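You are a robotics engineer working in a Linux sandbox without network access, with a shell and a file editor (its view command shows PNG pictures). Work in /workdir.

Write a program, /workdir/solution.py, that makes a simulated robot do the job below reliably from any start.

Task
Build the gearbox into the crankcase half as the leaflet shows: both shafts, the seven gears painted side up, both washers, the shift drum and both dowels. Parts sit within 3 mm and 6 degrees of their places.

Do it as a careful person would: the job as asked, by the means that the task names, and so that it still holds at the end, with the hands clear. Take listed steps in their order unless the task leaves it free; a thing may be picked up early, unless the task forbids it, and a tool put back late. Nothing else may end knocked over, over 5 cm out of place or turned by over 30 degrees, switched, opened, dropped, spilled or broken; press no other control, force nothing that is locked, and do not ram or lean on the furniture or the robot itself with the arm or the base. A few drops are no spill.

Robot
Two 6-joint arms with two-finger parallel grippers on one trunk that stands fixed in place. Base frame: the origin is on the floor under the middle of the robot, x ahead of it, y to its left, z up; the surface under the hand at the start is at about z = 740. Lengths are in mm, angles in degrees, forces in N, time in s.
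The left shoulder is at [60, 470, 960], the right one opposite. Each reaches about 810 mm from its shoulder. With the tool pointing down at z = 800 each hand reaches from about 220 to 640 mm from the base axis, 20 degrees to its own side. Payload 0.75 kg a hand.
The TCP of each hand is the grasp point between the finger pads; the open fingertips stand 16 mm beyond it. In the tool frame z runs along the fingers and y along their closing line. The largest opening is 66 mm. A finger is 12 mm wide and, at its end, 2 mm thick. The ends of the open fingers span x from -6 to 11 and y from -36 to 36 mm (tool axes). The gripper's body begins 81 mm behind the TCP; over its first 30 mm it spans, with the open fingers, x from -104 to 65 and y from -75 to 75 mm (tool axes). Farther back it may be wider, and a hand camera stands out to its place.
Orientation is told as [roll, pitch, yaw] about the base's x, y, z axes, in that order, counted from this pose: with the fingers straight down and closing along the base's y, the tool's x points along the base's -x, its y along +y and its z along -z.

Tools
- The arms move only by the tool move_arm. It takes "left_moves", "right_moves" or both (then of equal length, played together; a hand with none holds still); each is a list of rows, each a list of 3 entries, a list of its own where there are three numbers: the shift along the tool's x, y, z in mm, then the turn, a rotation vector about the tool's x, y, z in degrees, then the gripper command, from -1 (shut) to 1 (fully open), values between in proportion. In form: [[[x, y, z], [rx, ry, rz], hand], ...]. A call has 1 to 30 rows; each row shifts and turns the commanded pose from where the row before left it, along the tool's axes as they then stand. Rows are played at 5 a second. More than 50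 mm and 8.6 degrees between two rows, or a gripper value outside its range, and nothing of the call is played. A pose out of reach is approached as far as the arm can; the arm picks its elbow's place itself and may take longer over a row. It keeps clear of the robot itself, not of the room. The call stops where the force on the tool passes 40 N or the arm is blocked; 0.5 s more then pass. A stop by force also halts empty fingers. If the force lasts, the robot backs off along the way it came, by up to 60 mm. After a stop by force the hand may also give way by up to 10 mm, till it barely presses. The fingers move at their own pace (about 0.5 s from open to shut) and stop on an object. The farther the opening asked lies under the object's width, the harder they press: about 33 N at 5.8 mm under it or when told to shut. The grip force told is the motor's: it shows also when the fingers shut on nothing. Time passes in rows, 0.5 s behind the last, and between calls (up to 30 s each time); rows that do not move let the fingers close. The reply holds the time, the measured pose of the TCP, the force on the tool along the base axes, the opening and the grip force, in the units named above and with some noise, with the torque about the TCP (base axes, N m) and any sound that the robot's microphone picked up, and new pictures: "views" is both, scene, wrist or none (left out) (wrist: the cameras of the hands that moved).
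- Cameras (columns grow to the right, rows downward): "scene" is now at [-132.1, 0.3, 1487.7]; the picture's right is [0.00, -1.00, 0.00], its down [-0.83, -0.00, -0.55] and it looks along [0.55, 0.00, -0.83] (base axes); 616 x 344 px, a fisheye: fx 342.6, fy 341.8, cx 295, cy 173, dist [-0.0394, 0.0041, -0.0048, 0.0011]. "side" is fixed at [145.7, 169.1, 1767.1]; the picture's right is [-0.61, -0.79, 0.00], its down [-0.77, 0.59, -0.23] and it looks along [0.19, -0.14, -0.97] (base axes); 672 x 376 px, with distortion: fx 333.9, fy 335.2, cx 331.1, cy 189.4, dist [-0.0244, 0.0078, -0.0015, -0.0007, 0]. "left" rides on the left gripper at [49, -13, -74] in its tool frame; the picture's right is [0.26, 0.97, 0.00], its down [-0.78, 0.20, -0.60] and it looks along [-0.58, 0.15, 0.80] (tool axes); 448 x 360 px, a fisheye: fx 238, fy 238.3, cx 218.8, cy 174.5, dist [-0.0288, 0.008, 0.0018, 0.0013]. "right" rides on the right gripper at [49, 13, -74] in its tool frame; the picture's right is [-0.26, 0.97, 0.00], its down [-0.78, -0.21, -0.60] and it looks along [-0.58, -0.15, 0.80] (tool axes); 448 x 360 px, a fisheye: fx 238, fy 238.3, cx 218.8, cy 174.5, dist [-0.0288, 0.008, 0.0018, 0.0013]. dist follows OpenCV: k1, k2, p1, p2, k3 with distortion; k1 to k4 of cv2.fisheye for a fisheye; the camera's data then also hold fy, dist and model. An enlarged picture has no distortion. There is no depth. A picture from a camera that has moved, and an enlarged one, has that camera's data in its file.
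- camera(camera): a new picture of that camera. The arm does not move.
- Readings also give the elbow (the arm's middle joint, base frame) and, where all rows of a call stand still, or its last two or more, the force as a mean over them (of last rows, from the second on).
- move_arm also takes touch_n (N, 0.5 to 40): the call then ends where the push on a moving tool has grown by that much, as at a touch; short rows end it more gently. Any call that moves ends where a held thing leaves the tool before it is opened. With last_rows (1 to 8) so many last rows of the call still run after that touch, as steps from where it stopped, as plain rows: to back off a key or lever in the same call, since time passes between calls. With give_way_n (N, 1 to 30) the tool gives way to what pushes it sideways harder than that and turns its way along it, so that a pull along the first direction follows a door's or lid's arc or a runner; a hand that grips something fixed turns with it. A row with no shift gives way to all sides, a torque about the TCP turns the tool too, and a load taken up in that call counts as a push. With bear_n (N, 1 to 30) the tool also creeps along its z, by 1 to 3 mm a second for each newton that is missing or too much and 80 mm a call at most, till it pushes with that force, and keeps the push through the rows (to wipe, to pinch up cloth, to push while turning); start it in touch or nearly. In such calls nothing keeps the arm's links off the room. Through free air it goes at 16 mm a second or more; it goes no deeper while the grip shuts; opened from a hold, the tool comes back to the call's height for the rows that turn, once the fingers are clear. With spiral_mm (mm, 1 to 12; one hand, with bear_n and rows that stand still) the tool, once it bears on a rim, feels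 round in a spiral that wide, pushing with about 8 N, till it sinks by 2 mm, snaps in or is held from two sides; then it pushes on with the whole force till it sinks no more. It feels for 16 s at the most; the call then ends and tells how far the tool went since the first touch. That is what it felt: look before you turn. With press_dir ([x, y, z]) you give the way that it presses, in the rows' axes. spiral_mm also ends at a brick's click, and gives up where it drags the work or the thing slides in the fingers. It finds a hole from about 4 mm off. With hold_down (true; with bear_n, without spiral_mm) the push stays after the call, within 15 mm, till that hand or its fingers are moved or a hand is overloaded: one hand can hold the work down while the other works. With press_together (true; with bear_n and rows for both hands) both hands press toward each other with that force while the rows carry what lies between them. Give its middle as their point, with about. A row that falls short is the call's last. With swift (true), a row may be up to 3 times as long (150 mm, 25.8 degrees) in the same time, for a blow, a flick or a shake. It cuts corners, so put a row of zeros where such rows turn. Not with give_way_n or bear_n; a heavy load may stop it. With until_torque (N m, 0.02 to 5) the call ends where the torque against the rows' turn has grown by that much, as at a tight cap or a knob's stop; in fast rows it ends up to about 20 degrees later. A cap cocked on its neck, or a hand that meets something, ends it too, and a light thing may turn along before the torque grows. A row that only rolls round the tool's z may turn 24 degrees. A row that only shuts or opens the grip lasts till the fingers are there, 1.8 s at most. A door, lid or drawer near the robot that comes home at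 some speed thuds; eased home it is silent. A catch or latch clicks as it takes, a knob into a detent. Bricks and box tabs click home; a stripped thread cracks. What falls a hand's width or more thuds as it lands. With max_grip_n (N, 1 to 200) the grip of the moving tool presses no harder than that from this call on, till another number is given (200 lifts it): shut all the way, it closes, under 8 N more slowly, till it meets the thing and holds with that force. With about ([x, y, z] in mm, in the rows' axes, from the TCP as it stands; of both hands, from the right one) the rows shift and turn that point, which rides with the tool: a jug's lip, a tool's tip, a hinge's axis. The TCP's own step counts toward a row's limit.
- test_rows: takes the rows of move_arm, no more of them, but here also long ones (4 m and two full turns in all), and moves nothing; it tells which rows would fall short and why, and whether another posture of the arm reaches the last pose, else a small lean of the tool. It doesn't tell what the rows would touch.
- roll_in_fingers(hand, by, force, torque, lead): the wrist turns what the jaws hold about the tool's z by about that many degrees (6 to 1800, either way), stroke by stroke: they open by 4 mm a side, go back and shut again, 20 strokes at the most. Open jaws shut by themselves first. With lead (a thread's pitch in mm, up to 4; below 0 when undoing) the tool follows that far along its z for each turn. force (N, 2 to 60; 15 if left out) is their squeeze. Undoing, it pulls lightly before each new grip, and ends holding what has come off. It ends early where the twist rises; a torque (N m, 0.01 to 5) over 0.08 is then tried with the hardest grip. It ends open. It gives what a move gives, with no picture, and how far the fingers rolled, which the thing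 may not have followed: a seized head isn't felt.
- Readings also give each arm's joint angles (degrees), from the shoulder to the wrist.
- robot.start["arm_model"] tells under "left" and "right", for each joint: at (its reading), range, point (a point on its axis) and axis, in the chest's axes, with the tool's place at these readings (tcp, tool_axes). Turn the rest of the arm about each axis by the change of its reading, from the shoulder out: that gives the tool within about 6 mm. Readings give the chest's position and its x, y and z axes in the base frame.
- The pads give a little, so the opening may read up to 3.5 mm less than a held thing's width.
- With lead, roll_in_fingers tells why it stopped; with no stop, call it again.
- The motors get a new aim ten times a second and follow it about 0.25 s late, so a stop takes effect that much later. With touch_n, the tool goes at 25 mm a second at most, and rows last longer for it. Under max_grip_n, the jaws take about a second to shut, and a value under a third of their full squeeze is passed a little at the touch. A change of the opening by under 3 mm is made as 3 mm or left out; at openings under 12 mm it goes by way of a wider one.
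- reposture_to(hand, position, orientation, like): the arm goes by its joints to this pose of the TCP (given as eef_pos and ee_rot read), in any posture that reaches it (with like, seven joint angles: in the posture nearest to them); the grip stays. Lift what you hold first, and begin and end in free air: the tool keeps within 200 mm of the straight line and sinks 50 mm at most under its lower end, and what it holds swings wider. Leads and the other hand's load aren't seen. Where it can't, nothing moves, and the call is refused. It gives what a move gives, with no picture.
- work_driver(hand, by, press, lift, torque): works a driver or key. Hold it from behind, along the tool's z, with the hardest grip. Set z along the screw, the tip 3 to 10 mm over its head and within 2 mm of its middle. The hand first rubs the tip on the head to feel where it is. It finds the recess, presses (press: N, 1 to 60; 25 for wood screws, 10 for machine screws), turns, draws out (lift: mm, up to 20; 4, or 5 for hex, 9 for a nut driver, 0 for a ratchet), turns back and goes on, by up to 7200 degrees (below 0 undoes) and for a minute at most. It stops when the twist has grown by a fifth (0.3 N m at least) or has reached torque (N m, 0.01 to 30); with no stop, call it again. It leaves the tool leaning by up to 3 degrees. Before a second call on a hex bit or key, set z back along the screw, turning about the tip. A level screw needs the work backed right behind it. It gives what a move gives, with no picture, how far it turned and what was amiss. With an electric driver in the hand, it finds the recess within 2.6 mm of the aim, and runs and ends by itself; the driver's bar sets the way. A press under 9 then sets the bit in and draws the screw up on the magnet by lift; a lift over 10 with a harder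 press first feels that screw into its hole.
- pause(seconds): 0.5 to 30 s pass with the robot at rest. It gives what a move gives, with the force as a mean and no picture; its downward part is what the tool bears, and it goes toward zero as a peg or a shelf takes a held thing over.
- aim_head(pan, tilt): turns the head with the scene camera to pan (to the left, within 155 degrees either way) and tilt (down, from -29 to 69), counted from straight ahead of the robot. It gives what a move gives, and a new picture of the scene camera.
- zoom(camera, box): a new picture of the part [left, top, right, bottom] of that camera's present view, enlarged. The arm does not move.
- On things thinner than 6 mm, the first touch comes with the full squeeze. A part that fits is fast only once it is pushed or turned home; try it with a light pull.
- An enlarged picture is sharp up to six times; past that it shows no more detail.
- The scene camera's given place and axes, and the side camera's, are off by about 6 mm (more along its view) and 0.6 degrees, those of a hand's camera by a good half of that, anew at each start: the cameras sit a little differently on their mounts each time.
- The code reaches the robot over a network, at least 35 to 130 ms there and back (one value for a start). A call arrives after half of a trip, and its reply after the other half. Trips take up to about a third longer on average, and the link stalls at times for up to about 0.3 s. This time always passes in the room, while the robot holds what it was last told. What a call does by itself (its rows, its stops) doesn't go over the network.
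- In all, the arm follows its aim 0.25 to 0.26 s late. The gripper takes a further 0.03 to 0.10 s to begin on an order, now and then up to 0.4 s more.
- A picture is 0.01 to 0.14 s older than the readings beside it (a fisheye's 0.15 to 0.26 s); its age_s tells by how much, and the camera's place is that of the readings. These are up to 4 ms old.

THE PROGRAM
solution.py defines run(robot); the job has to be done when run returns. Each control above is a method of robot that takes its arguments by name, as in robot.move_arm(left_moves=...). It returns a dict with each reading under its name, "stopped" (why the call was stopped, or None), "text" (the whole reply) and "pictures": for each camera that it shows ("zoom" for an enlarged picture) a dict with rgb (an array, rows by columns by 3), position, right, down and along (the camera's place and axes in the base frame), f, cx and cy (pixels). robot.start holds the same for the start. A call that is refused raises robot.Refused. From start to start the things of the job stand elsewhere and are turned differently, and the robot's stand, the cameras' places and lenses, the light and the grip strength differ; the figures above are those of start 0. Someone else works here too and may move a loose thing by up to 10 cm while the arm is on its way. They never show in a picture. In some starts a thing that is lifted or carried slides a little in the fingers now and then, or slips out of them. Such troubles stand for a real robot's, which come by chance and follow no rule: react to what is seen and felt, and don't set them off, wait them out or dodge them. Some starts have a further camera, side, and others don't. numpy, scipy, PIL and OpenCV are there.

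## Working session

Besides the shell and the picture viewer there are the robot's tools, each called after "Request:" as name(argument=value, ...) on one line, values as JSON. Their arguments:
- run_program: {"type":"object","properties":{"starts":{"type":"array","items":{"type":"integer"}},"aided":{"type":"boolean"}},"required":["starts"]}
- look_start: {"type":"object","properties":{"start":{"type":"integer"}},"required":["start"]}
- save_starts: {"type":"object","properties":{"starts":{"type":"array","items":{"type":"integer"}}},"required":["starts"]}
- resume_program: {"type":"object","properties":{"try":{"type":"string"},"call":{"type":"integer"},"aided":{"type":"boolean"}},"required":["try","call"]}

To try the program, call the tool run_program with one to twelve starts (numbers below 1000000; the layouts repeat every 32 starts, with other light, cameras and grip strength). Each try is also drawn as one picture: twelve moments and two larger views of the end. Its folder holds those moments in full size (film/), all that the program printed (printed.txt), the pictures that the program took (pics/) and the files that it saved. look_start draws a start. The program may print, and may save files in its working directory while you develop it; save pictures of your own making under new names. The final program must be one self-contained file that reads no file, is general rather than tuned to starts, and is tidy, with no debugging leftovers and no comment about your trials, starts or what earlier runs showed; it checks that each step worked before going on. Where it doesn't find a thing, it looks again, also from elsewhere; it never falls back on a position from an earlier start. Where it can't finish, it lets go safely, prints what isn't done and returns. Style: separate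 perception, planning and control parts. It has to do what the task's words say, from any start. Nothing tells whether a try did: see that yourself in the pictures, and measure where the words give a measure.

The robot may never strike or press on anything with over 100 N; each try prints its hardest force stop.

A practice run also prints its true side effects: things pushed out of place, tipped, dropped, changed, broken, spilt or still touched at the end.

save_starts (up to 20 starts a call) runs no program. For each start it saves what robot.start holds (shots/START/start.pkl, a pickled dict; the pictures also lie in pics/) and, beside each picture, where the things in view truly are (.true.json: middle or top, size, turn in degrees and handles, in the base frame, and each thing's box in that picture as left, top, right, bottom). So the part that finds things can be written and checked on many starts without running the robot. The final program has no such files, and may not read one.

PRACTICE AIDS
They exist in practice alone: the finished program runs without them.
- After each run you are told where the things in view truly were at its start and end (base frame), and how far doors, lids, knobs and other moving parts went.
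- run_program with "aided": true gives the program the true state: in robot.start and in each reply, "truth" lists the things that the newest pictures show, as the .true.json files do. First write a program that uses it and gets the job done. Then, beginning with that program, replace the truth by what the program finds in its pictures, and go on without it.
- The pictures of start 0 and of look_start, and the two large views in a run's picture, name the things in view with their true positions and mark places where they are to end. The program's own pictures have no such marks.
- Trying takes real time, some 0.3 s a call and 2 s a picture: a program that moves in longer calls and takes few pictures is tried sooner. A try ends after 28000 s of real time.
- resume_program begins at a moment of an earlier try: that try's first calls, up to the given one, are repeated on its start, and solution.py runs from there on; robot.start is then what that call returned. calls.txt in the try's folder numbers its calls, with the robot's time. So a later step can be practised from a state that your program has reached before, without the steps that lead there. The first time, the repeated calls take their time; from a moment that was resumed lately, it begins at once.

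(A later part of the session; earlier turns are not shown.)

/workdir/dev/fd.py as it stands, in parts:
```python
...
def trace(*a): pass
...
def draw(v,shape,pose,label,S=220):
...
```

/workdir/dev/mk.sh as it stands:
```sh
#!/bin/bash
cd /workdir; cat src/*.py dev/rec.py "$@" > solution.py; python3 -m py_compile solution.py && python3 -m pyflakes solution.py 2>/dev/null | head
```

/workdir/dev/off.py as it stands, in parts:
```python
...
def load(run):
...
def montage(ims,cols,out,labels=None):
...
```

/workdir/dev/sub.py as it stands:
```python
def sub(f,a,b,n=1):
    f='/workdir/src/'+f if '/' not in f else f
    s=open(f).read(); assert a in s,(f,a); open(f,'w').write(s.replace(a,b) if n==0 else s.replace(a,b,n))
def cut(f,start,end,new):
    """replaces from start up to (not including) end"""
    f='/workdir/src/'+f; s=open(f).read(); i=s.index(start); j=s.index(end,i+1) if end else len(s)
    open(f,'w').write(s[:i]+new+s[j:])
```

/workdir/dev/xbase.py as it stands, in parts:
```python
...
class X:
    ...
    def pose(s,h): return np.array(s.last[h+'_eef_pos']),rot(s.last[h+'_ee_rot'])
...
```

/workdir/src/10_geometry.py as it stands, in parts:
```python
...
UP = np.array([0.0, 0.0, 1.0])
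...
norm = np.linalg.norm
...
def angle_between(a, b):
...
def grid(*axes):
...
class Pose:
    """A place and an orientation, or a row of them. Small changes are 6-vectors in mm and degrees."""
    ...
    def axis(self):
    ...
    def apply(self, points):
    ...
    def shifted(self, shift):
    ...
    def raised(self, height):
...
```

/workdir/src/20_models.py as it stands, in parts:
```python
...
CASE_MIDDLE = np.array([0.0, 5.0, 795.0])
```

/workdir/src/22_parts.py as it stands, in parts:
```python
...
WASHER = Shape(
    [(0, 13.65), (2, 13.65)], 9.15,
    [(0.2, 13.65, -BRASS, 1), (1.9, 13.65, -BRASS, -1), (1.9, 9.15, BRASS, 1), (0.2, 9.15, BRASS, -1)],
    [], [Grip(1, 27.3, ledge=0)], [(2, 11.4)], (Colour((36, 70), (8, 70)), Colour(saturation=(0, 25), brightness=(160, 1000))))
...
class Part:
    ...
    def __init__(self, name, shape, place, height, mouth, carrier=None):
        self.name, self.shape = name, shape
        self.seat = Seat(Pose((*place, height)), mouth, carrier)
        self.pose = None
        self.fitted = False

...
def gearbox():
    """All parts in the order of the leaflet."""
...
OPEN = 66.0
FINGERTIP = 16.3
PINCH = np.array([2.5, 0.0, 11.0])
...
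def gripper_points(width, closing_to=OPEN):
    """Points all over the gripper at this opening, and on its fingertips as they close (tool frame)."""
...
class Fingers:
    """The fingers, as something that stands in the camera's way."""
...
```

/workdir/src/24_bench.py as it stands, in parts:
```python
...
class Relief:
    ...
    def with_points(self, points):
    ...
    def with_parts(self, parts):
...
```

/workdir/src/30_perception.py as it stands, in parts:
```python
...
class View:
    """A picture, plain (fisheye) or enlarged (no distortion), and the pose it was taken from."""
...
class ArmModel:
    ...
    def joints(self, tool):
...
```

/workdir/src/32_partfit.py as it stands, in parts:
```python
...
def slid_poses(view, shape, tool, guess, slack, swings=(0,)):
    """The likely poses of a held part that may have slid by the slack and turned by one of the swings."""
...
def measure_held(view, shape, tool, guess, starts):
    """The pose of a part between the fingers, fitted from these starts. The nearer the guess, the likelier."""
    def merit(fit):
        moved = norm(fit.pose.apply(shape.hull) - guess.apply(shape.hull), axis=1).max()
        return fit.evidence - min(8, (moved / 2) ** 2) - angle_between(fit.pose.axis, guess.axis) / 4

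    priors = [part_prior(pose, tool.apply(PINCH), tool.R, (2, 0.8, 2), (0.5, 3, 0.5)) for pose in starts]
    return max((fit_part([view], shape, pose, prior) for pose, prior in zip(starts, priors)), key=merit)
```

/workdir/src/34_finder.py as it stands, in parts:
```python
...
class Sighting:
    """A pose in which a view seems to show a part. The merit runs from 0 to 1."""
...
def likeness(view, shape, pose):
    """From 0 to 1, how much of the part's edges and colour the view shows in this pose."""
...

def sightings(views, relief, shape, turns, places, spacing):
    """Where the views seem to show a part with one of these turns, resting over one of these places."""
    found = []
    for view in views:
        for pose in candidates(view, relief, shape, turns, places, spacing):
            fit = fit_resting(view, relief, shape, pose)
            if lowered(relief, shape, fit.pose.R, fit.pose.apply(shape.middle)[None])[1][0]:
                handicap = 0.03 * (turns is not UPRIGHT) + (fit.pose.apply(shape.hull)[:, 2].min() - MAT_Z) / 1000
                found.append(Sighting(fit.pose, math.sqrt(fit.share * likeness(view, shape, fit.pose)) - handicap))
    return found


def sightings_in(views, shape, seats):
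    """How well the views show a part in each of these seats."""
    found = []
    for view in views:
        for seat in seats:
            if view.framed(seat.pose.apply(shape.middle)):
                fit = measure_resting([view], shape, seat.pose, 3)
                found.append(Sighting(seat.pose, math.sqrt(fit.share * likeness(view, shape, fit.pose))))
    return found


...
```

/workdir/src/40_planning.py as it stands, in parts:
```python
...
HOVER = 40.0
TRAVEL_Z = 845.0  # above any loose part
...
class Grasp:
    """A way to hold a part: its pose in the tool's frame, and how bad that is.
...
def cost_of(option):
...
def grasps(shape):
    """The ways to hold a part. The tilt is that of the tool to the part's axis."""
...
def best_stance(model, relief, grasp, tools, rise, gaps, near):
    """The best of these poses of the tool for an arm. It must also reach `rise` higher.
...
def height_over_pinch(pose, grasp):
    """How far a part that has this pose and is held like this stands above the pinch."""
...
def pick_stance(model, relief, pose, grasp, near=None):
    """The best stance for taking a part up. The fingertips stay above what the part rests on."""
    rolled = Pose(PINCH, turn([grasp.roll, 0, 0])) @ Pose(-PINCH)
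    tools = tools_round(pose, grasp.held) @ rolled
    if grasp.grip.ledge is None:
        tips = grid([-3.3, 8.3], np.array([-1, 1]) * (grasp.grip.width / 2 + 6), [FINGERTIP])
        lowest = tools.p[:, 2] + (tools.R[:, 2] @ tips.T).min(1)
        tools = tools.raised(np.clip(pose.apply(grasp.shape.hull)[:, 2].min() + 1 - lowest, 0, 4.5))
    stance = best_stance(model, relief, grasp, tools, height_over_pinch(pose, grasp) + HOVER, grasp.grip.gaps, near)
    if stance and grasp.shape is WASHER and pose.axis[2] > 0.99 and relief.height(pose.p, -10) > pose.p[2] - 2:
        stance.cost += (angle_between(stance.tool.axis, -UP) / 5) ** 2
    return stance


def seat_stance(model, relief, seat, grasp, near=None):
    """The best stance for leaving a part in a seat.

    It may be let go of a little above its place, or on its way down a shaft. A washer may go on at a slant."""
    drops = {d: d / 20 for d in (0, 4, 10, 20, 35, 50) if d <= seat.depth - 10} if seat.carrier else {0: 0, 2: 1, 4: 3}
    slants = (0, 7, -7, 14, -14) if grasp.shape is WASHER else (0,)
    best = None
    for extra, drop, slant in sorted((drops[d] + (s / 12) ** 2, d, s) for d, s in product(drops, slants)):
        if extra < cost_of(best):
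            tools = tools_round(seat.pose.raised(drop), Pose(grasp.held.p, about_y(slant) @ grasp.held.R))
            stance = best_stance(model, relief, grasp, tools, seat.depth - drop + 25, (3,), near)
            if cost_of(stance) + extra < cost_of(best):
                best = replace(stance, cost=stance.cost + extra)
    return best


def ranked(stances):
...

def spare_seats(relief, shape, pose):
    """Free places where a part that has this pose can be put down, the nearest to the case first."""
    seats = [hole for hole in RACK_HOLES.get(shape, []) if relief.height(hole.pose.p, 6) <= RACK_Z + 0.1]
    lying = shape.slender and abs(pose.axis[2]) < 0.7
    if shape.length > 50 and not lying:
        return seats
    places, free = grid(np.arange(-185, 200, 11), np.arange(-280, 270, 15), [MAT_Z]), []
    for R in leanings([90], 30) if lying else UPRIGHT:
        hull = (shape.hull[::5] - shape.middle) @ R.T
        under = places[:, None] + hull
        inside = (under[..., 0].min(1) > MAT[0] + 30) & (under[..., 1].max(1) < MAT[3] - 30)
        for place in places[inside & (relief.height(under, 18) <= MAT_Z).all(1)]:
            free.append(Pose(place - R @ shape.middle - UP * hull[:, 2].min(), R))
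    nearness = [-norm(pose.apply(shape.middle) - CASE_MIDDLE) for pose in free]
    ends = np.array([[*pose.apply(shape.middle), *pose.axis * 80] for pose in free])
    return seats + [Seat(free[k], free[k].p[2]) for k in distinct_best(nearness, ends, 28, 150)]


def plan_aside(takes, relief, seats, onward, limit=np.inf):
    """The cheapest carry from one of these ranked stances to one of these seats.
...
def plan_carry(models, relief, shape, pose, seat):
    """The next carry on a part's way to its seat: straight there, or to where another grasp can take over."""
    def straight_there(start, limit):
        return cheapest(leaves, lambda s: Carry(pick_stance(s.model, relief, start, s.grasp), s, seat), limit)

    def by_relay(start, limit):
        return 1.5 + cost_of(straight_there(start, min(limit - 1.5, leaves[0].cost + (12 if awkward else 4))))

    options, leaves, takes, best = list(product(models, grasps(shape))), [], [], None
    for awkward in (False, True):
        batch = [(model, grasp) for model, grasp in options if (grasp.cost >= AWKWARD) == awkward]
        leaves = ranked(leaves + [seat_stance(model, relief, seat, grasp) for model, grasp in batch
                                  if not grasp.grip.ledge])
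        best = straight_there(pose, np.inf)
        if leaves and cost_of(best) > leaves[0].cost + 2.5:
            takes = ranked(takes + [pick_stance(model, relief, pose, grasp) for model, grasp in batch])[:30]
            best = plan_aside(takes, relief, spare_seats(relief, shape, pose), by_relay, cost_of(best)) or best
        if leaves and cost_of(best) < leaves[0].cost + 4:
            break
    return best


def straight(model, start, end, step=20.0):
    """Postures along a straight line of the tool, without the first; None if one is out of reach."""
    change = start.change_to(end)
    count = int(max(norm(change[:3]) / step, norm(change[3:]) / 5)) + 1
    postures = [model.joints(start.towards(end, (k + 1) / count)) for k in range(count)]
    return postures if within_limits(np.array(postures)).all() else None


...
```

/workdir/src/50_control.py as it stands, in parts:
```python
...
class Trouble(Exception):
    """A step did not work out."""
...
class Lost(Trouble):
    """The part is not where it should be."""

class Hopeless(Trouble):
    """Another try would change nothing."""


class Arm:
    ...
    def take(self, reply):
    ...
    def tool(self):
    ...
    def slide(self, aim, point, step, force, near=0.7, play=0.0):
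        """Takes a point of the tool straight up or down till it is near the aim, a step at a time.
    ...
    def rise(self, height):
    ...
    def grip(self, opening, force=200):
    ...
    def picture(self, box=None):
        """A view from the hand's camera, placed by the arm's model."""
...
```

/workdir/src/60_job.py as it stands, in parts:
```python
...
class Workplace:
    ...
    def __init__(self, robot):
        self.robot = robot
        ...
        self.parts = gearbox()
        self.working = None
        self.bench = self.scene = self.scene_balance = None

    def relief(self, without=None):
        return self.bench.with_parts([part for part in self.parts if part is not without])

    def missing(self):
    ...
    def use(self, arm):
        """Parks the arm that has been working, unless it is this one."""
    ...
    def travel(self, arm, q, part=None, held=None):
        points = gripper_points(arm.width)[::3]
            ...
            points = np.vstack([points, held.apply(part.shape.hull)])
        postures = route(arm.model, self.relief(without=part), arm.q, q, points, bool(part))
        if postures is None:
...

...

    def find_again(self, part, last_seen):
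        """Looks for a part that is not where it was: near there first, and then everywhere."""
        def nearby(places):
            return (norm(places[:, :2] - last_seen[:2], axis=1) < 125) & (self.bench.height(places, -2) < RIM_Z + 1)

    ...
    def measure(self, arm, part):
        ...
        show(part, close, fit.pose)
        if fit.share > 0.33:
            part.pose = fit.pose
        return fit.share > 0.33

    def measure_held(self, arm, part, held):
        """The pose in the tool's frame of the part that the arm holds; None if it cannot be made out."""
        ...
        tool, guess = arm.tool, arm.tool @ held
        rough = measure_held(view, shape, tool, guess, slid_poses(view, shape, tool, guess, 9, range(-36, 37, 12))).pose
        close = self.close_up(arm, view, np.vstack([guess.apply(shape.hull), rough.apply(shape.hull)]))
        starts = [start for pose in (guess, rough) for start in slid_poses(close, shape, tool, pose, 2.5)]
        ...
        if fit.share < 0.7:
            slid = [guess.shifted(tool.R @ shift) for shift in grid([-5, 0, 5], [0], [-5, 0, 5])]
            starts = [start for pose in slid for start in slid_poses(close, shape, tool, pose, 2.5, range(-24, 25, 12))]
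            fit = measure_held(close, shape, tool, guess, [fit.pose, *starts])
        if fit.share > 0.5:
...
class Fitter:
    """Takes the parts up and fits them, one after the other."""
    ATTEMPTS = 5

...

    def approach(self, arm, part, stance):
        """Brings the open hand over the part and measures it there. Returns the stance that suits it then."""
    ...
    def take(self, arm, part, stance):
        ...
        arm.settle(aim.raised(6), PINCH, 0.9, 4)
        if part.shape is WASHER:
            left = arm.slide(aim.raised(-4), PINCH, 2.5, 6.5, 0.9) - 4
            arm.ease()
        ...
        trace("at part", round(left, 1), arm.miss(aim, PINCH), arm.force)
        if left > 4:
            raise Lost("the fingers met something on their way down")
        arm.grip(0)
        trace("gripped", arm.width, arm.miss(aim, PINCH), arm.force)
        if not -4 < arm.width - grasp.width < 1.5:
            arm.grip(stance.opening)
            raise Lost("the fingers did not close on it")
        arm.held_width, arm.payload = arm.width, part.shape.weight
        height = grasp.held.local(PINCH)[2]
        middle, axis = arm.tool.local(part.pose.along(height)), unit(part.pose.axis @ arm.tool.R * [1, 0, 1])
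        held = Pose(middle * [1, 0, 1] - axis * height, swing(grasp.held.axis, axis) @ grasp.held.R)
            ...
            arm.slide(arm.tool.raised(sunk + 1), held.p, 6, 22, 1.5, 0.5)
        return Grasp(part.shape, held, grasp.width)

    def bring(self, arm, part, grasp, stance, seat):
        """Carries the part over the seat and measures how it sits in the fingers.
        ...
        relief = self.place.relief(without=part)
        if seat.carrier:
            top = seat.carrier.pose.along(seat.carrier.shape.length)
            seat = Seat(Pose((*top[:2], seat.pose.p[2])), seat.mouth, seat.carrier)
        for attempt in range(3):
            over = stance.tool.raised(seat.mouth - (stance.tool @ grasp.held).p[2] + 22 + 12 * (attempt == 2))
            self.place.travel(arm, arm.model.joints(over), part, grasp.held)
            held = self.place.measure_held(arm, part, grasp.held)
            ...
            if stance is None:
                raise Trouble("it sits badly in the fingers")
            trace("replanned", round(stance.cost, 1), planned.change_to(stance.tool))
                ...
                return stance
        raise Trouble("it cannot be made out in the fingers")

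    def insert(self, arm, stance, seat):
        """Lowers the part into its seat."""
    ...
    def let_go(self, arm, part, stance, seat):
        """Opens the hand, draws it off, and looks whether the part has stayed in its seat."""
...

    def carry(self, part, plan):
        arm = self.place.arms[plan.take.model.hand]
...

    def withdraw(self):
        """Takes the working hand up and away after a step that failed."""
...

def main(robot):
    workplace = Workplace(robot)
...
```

```bash
cd /workdir; python3 - <<'E'
import sys; sys.path.insert(0,'dev')
from sub import *
L='40_planning.py'
sub(L,'''    drops = {d: d / 20 for d in (0, 4, 10, 20, 35, 50) if d <= seat.depth - 10} if seat.carrier else {0: 0, 2: 1, 4: 3}
''','''    if seat.carrier:
        drops = {drop: drop / 20 for drop in (0, 4, 10, 20, 35, 50) if drop <= seat.depth - 10}
    else:
        drops = {0: 0, 2: 1, 4: 3} if seat.depth else {0: 0, 2: 1, 4: 3, 10: 15}
''')
sub(L,'''def spare_seats(relief, shape, pose):
    """Free places where a part that has this pose can be put down, the nearest to the case first."""''','''def lies(shape, pose):
    return shape.slender and abs(pose.axis[2]) < 0.7


def spare_seats(relief, shape, lying):
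    """Free places where a part can be put down, lying or upright, the nearest to the case first."""''')
sub(L,'''    lying = shape.slender and abs(pose.axis[2]) < 0.7
    if shape.length > 50 and not lying:''','''    if shape.length > 50 and not lying:''')
sub(L,'spare_seats(relief, shape, pose), by_relay','spare_seats(relief, shape, lies(shape, pose)), by_relay')
sub(L,'''    stance = best_stance(model, relief, grasp, tools, height_over_pinch(pose, grasp) + HOVER, grasp.grip.gaps, near)
''','''    gaps = [gap + abs(grasp.roll) / 10 for gap in grasp.grip.gaps]
    stance = best_stance(model, relief, grasp, tools, height_over_pinch(pose, grasp) + HOVER, gaps, near)
''')
sub(L,'def straight(model','''def plan_clearing(models, relief, part, clear_of, limit):
    """A carry that takes this part well away from a place; None if there is none under the limit."""
    takes = ranked(pick_stance(model, relief, part.pose, grasp) for model, grasp in product(models, grasps(part.shape)))
    seats = spare_seats(relief, part.shape, lies(part.shape, part.pose))
    away = [seat for seat in seats if norm((seat.pose.apply(part.shape.middle) - clear_of)[:2]) > 80]
    return plan_aside(takes[:30], relief, away, lambda *_: 0, limit)


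def straight(model''')

C='50_control.py'
sub(C,'class Hopeless(Trouble):','''class Misheld(Trouble):
    """The part cannot be fitted as it sits in the fingers."""


class Hopeless(Trouble):''')

J='60_job.py'
sub(J,'''        self.working = None
        self.bench''','''        self.working = None
        self.snags = np.zeros((0, 3))
        self.bench''')
sub(J,'''    def relief(self, without=None):
        return self.bench.with_parts([part for part in self.parts if part is not without])
''','''    def relief(self, *without):
        """The bench with all parts but these, and with the places where the fingers have met something."""
        return self.bench.with_parts([part for part in self.parts if part not in without]).with_points(self.snags)
''')
sub(J,'relief(without=part)','relief(part)',0)
sub(J,'''        if fit.share > 0.33:
            part.pose = fit.pose
        return fit.share > 0.33
''','''        there = merit(close, part.shape, fit) > 0.36
        if there:
            part.pose = fit.pose
        return there
''')
F='34_finder.py'
sub(F,'def sightings(views','''def merit(view, shape, fit):
    """From 0 to 1, how sure it is that the view shows the part as it was fitted."""
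    return math.sqrt(fit.share * likeness(view, shape, fit.pose))


def sightings(views''')
sub(F,'math.sqrt(fit.share * likeness(view, shape, fit.pose)) - handicap','merit(view, shape, fit) - handicap')
sub(F,'Sighting(seat.pose, math.sqrt(fit.share * likeness(view, shape, fit.pose)))','Sighting(seat.pose, merit(view, shape, fit))')
sub('32_partfit.py','def merit(fit):','def worth(fit):'); sub('32_partfit.py','key=merit)','key=worth)')
sub(J,'''        rough = measure_held(view, shape, tool, guess, slid_poses(view, shape, tool, guess, 9, range(-36, 37, 12))).pose
''','''        sunk = [guess.raised(-depth) for depth in ((0, 16, 32) if shape.length > 50 else (0,))]
        starts = [start for pose in sunk for start in slid_poses(view, shape, tool, pose, 9, range(-36, 37, 12))]
        rough = measure_held(view, shape, tool, guess, starts).pose
''')
sub(J,'''            slid = [guess.shifted(tool.R @ shift) for shift in grid([-5, 0, 5], [0], [-5, 0, 5])]
''','''            slid = [guess.shifted(tool.R @ shift) for shift in grid([-5, 0, 5], [0], [-5, 0, 5])]
            slid += [guess.raised(-depth) for depth in range(10, 41, 5) if shape.length > 50]
''')

cut(J,'    ATTEMPTS = 5','    def approach','''    CARRIES, TROUBLES = 12, 6  # the most for one part

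    def __init__(self, workplace):
        self.place = workplace
        self.parts = workplace.parts
        self.models = [arm.model for arm in workplace.arms.values()]

    def plan_for(self, part, seat, *without):
        return plan_carry(self.models, self.place.relief(part, *without), part.shape, part.pose, seat)

    def plan(self, part):
        """The next carry towards fitting this part, and what it moves: the part, or one that is in the way.

        Of two like parts, the handier one is taken."""
        loose = [p for p in self.parts if p.pose is not None and not p.fitted]
        plans = [(self.plan_for(twin, part.seat), twin) for twin in loose if twin.shape is part.shape]
        carry, twin = min(plans, key=lambda plan: cost_of(plan[0]))
        part.pose, twin.pose = twin.pose, part.pose
        if carry is None or carry.take.cost + carry.take.grasp.cost > 2.5:
            near = sorted(loose, key=lambda other: norm((other.middle - part.middle)[:2]) - other.shape.length / 2)
            for other in [p for p in near if p is not part and norm(p.middle - part.middle) < 130][:3]:
                gain = min(cost_of(carry), 99) - cost_of(self.plan_for(part, part.seat, other))
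                clearing = gain > 2 and plan_clearing(self.models, self.place.relief(other), other, part.middle, gain - 1)
                if clearing:
                    trace("plan clearing", other.name, round(gain, 1), round(clearing.cost, 1), clearing.seat.pose.p)
                    return other, clearing
        if carry is None and len(self.place.snags):
            self.place.snags = self.place.snags[:0]
            return self.plan(part)
        if carry is None:
            raise Hopeless("there is no way to take it")
        trace("plan", part.name, carry.take.model.hand, round(carry.take.cost, 1), round(carry.leave.cost, 1), "lean", round(angle_between(carry.take.tool.axis, -UP)), round(angle_between(carry.leave.tool.axis, -UP)), carry.take.grasp.grip.height, carry.take.grasp.roll, "" if carry.seat is part.seat else ("via", carry.seat.pose.p))
        return part, carry

''')
sub(J,'''        if part.shape is WASHER:
            left = arm.slide(aim.raised(-4)''','''        if grasp.grip.ledge is not None:
            left = arm.slide(aim.raised(-4)''')
sub(J,'''        if left > 4:
            raise Lost("the fingers met''','''        if left > 4:
            tips = gripper_points(stance.opening)
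            self.place.snags = np.vstack([self.place.snags, arm.tool.apply(tips[tips[:, 2] > FINGERTIP - 1])])
            raise Lost("the fingers met''')
sub(J,'arm.width - grasp.width < 1.5','arm.width - grasp.grip.width < 1.5')
sub(J,'''        arm.held_width, arm.payload = arm.width, part.shape.weight
''','''        arm.held_width, arm.payload = arm.width, part.shape.weight
        self.place.snags = self.place.snags[:0]
''')
sub(J,'        return Grasp(part.shape, held, grasp.width)','        return Grasp(part.shape, grasp.grip, held)')
sub(J,'raise Trouble("it sits badly in the fingers")','raise Misheld("it sits badly in the fingers")')
sub(J,'raise Trouble("it cannot be made out in the fingers")','raise Misheld("it cannot be made out in the fingers")')
cut(J,'    def carry(self, part, plan):','    def withdraw','''    def deliver(self, arm, part, grasp, stance, seat):
        """Leaves the part that the arm holds in a seat."""
        for tries_left in (2, 1, 0):
            try:
                stance = self.bring(arm, part, grasp, stance, seat)
                self.insert(arm, stance, seat)
                break
            except Trouble as trouble:
                trace("TROUBLE holding", trouble)
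                if arm.held_width is not None:
                    arm.rise(15)
                if arm.held_width is None or not tries_left or isinstance(trouble, Misheld):
                    raise
        self.let_go(arm, part, stance, seat)

    def set_aside(self, arm, part, grasp):
        """Puts the part that the arm holds down in a free place, to be taken anew."""
        relief = self.place.relief(part)
        for lying in (False, True)[:1 + part.shape.slender]:
            options = [(seat_stance(arm.model, relief, seat, grasp), seat) for seat in spare_seats(relief, part.shape, lying)]
            stance, seat = min(options, key=lambda option: cost_of(option[0]), default=(None, None))
            if stance:
                self.place.travel(arm, arm.model.joints(stance.tool.raised(seat.depth + 22)), part, grasp.held)
                self.insert(arm, stance, seat)
                self.let_go(arm, part, stance, seat)
                return

    def carry(self, part, plan):
        """Carries out a plan. If it goes wrong, the hand is taken away empty, and a lost part is looked for."""
        arm = self.place.arms[plan.take.model.hand]
        try:
            self.place.use(arm)
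            grasp = self.take(arm, part, plan.take)
            try:
                self.deliver(arm, part, grasp, plan.leave, plan.seat)
            finally:
                if arm.held_width is not None:
                    self.set_aside(arm, part, grasp)
        except Trouble as trouble:
            if isinstance(trouble, (Lost, Halted)) or arm.held_width is not None:
                part.last_seen, part.pose = arm.tool.apply(PINCH), None
            self.withdraw(arm)
            raise

''')
cut(J,'    def withdraw','def main','''    def withdraw(self, arm):
        """Takes the hand up and away after a step that failed."""
        if arm.opening == 0:
            arm.grip(min(OPEN, arm.width + 8))
        arm.rise(max(20, TRAVEL_Z + FINGERTIP - arm.tool.p[2]))
        arm.grip(OPEN)

    def install(self, part):
        """Tries till the part is seen in its seat. Tells whether it is."""
        troubles = 0
        for _ in range(self.CARRIES):
            try:
                for lost in self.place.missing():
                    if lost is part or lost.last_seen is not None:
                        self.place.find_again(lost)
                if not part.fitted:
                    self.carry(*self.plan(part))
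            except Trouble as trouble:
                print(f"{part.name}: {trouble}")
                trace("TROUBLE", part.name, trouble)
                troubles += self.TROUBLES if isinstance(trouble, Hopeless) else 1
            if part.fitted or troubles >= self.TROUBLES:
                break
        return part.fitted


''')
sub('22_parts.py','''        self.pose = None
        self.fitted''','''        self.pose = self.last_seen = None
        self.fitted''')
sub(J,'''    def find_again(self, part, last_seen):
        """Looks for a part that is not where it was: near there first, and then everywhere."""
''','''    def find_again(self, part):
        """Looks for a part that is not where it was: near there first, and then everywhere."""
        last_seen = CASE_MIDDLE if part.last_seen is None else part.last_seen

''')
E
cat dev/h11.py | head -30; dev/t.sh 017 38 60 110
```

```text
exec(open('/workdir/dev/h1.py').read())
from multiprocessing import Pool
def one(h):
    v,part,tool,g=case(h); sh=part.shape
    f0=measure_held(v,sh,tool,g,slid_poses(v,sh,tool,g,2.5))
    starts=[f0.pose]+[s for shift in grid([-5,0,5],[0],[-5,0,5]) for s in slid_poses(v,sh,tool,g.shifted(tool.R@shift),2.5,range(-24,25,12))]
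    fits=[fit_part([v],sh,p,part_prior(p,tool.apply(PINCH),tool.R,(2,0.8,2),(0.5,3,0.5))) for p in starts]
    f=max(fits,key=lambda f:f.evidence)
    d=norm(f.pose.p-f0.pose.p),angle_between(f.pose.axis,f0.pose.axis)
    if d[0]>1.5 or d[1]>3: return pic(v,sh,[f0.pose,f.pose],500),f"{h['run'][-7:]} {h['i']} {h['name'][:6]} {f0.matched}/{f0.expected} {f.matched}/{f.expected} {d[0]:.1f} {d[1]:.0f}"
with Pool(2) as P: R=[r for r in P.map(one,[h for h in H if h['i'] not in (512,516,520,523,478,578,581,476,501,518) and re.search('gear|washer',h['name'])]) if r]
print([r[1] for r in R]); montage([r[0] for r in R][:9],3,'h11.png',[r[1] for r in R])
  60 at part 0.8 [ 1.28 -0.37 -0.81] [-9.7 -8.5  1.8]
  61 gripped 16.2 [ 1.18 -0.68 -0.71] [-11.1  -7.4   3. ]
  69 held main shaft 62 124 shift [-1.89  0.99  3.76] turn [-0.65  1.22  0.24] w 16.1
  69 replanned 0.6 [-3.5  -4.55  3.46  0.47 -1.3   0.01]
  79 over mouth [ -3.61  -4.23 -17.56]
  79 entered 23.6 [ -3.61  -4.23 -33.16] [ 3.1  4.  18.8]
  80 felt [ -4.51  -6.3  858.04] ['time_s: 198.6', 'the right tool went since the first touch: [-2.4, -2.8, -2.6]']
  82 anchored [ -5.29  -6.92 858.22]
  82 TROUBLE holding it does not find its way in
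  86 held main shaft 67 122 shift [11.54  0.39  4.  ] turn [-0.31  3.15  0.08] w 16.1
  86 replanned 0.8 [ 3.45  4.27  7.92  2.21 -2.27  0.05]
  94 over mouth [-1.87 -1.27 -6.45]
  96 entered 11.9 [ -0.28   0.15 -21.51] [8.  8.7 9.8]
  97 felt [ -3.1   -3.21 855.02] ['time_s: 242.3', 'the right tool went since the first touch: [-1.2, -1.0, -2.2]']
  99 anchored [ -3.31  -3.41 855.01]
  99 TROUBLE holding it does not find its way in
 103 held main shaft 90 127 shift [-3.57 -0.9   5.62] turn [ 0.84 -6.09 -0.26] w 16.1
 103 replanned 1.3 [ 1.56  1.62  3.99 -4.11  4.59 -0.06]
```

```bash
cd /workdir; cat > dev/h13.py <<'E'
exec(open('/workdir/dev/fd.py').read())
def redo(run,i,slide=0):
    log,notes=load(run); n=[n for n in notes if n[0]==i and n[1]=='fit'][0]; k=n[7]; cam=Pose(n[3],n[4]); tool=Pose(*k['tool']); guess=Pose(*k['guess']).raised(slide)
    shape=[p for p in gearbox() if p.name==n[2]][0].shape; bl=[Fingers(tool,k['width'])]
    view=View(picture(log,i-1),cam,k['balance'],bl); close=View(picture(log,i),cam,k['balance'],bl); t0=time.time()
    sunk = [guess.raised(-depth) for depth in ((0, 16, 32) if shape.length > 50 else (0,))]
    starts = [start for pose in sunk for start in slid_poses(view, shape, tool, pose, 9, range(-36, 37, 12))]
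    r = measure_held(view, shape, tool, guess, starts); rough=r.pose
    starts = [start for pose in (guess, rough) for start in slid_poses(close, shape, tool, pose, 2.5)]
    fit = f1 = measure_held(close, shape, tool, guess, starts)
    if fit.share < 0.7:
        slid = [guess.shifted(tool.R @ shift) for shift in grid([-5, 0, 5], [0], [-5, 0, 5])]
        slid += [guess.raised(-depth) for depth in range(10, 41, 5) if shape.length > 50]
        starts = [start for pose in slid for start in slid_poses(close, shape, tool, pose, 2.5, range(-24, 25, 12))]
        fit = measure_held(close, shape, tool, guess, [fit.pose, *starts])
    print(run,i,n[2],'rough',r.matched,r.expected,rough.p-guess.p,'first',f1.matched,f1.expected,f1.pose.p-guess.p,'final',fit.matched,fit.expected,fit.pose.p-guess.p,'old',n[5]-guess.p,round(time.time()-t0))
    return [draw(close,shape,fit.pose,str(i),450),draw(view,shape,rough,'plain',450)]
if __name__=='__main__':
    ims=sum((redo(*[a.split(':')[0]]+[int(x) for x in a.split(':')[1:]]) for a in sys.argv[1:]),[]); montage(ims,4,'h13.png')
E
export OMP_NUM_THREADS=1; python3 dev/h13.py 017_start38:69 017_start38:86 017_start38:103; grep -h "held .*shaft \|held shift" runs/017_start{40,49,51}/trace.txt | cut -c1-130
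```

```text
017_start38 69 main shaft rough 83 132 [ -4.    -3.21 -20.96] first 90 130 [ -3.98  -2.93 -20.79] final 90 130 [ -3.98  -2.93 -20.79] old [ 1.19  2.53 -3.91] 5
017_start38 86 main shaft rough 81 121 [ -3.78  -4.85 -15.01] first 88 120 [ -3.91  -4.48 -14.51] final 87 120 [ -3.92  -4.49 -14.49] old [-6.74 -6.72 -8.58] 5
017_start38 103 main shaft rough 92 129 [ 4.14  3.87 -4.  ] first 90 127 [ 4.06  4.11 -3.71] final 90 127 [ 4.06  4.11 -3.71] old [ 4.06  4.11 -3.71] 5
  68 held main shaft 120 159 shift [-2.69 -0.88 -0.84] turn [ 0.29 -0.46 -0.03] w 16.2
  86 held main shaft 100 115 shift [ 6.48  0.72 -3.55] turn [-0.33  7.48  0.07] w 16.2
 136 held countershaft 102 126 shift [-0.34 -0.02 -0.54] turn [-0.22  1.02  0.03] w 16.2
 605 held shift drum 124 261 shift [-3.09  0.03  1.56] turn [ 0.15 -1.21  0.  ] w 34.2
  73 held main shaft 80 101 shift [ 3.08  0.46 -1.36] turn [-0.32  4.01  0.12] w 16.3
 118 held countershaft 113 128 shift [ 2.11  0.07 -1.39] turn [-0.16  2.24  0.04] w 16.3
 507 held shift drum 187 272 shift [ 2.95 -1.21  0.69] turn [1.32 2.29 0.47] w 34.2
 104 held main shaft 93 130 shift [-0.52  0.04 -0.62] turn [-0.44  0.21  0.11] w 16.2
 143 held countershaft 100 147 shift [-0.43 -0.08 -0.38] turn [-0.08 -0.42  0.01] w 16.2
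 490 held shift drum 108 252 shift [-1.4   0.31  0.57] turn [-0.22 -0.25  0.03] w 34.2
```

View /workdir/view/h13.png

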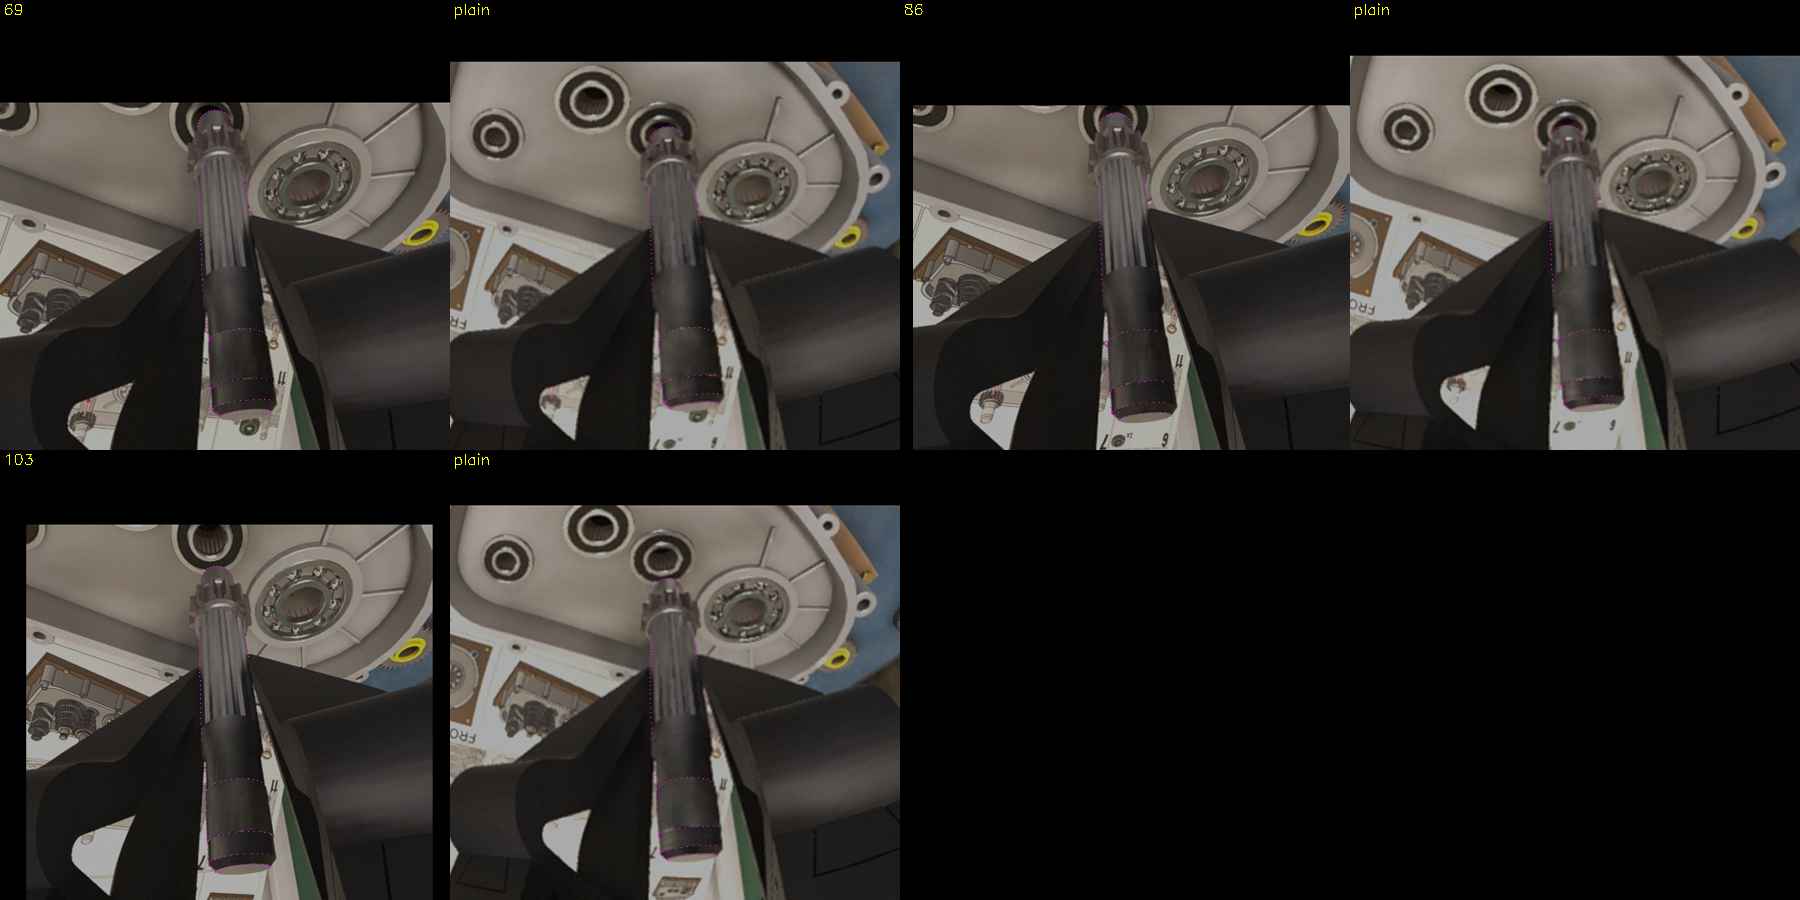

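```bash
cd /workdir; python3 - <<'E'
import sys; sys.path.insert(0,'dev')
from sub import *
J='60_job.py'
sub(J,'''            over = stance.tool.raised(seat.mouth - (stance.tool @ grasp.held).p[2] + 22 + 12 * (attempt == 2))
''','''            hover = 22 + 8 * (part.shape.length > 50) + 12 * (attempt == 2)
            over = stance.tool.raised(seat.mouth - (stance.tool @ grasp.held).p[2] + hover)
''')
E
dev/mk.sh dev/base.py; rm -rf runs/018_* runs/019_* runs/017_start{35,36,41,45,47,48,52}; cat dev/replay.py | head -40
```

```text
"""replays a try offline with its own solution.py and collects the inputs of the fits"""
import sys; sys.path.insert(0,'/workdir/dev')
from off import *
from multiprocessing import Pool
class Done(BaseException): pass
class Fake:
    class Refused(Exception): pass
    def __init__(s,log,upto): s.log=log; s.i=0; s.start=log[0][2]; s.upto=upto
    def __getattr__(s,name):
        def call(**k):
            s.i+=1
            if s.i>=min(s.upto,len(s.log)) or s.log[s.i][0]!=name: raise Done()
            r=s.log[s.i][2]
            if 'refused' in r: raise s.Refused()
            return r
        return call
def one(a):
    run,upto=a
    d='/workdir/runs/'+run; log,notes=load(d); os.makedirs('/tmp/rp',exist_ok=True); os.chdir('/tmp/rp')
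    G={'__name__':'sol'}; import types; m=types.ModuleType('sol'); sys.modules['sol']=m; G=m.__dict__
    exec(open(d+'/solution.py').read(),G)
    R=Fake(log,upto); out=[]; G['trace']=lambda *a:None; G['show']=lambda *a:None; G['print']=lambda *a:None
    P=lambda p:None if p is None else (p.p,p.R)
    W=G['Workplace']; mh=W.measure_held; f=G['measure_held']; cur={}
    def hook(views,shape,tool,guess,slack):
        if slack==3:
            out.append(dict(run=run,i=R.i,name=cur['part'].name,view=P(views[0].pose),balance=cur['arm'].balance,tool=P(tool),width=cur['arm'].width,guess=P(guess),parts=[P(p.pose) for p in cur['w'].parts]))
        return f(views,shape,tool,guess,slack)
    def mh2(s,arm,part,held):
        cur.update(w=s,arm=arm,part=part); return mh(s,arm,part,held)
    G['measure_held']=hook; W.measure_held=mh2
    try: G['main'](R)
    except Done: pass
    print(run,'got to',R.i,len(out),flush=True)
    return out
if __name__=='__main__':
    with Pool(2) as P: res=sum(P.map(one,[('016_start0',525),('016_start2',520),('016_start7',480),('016_start18',490),('016_start22',585),('016_start24',250)],1),[])
    pickle.dump(res,open('/workdir/dev/held.pkl','wb'))
```

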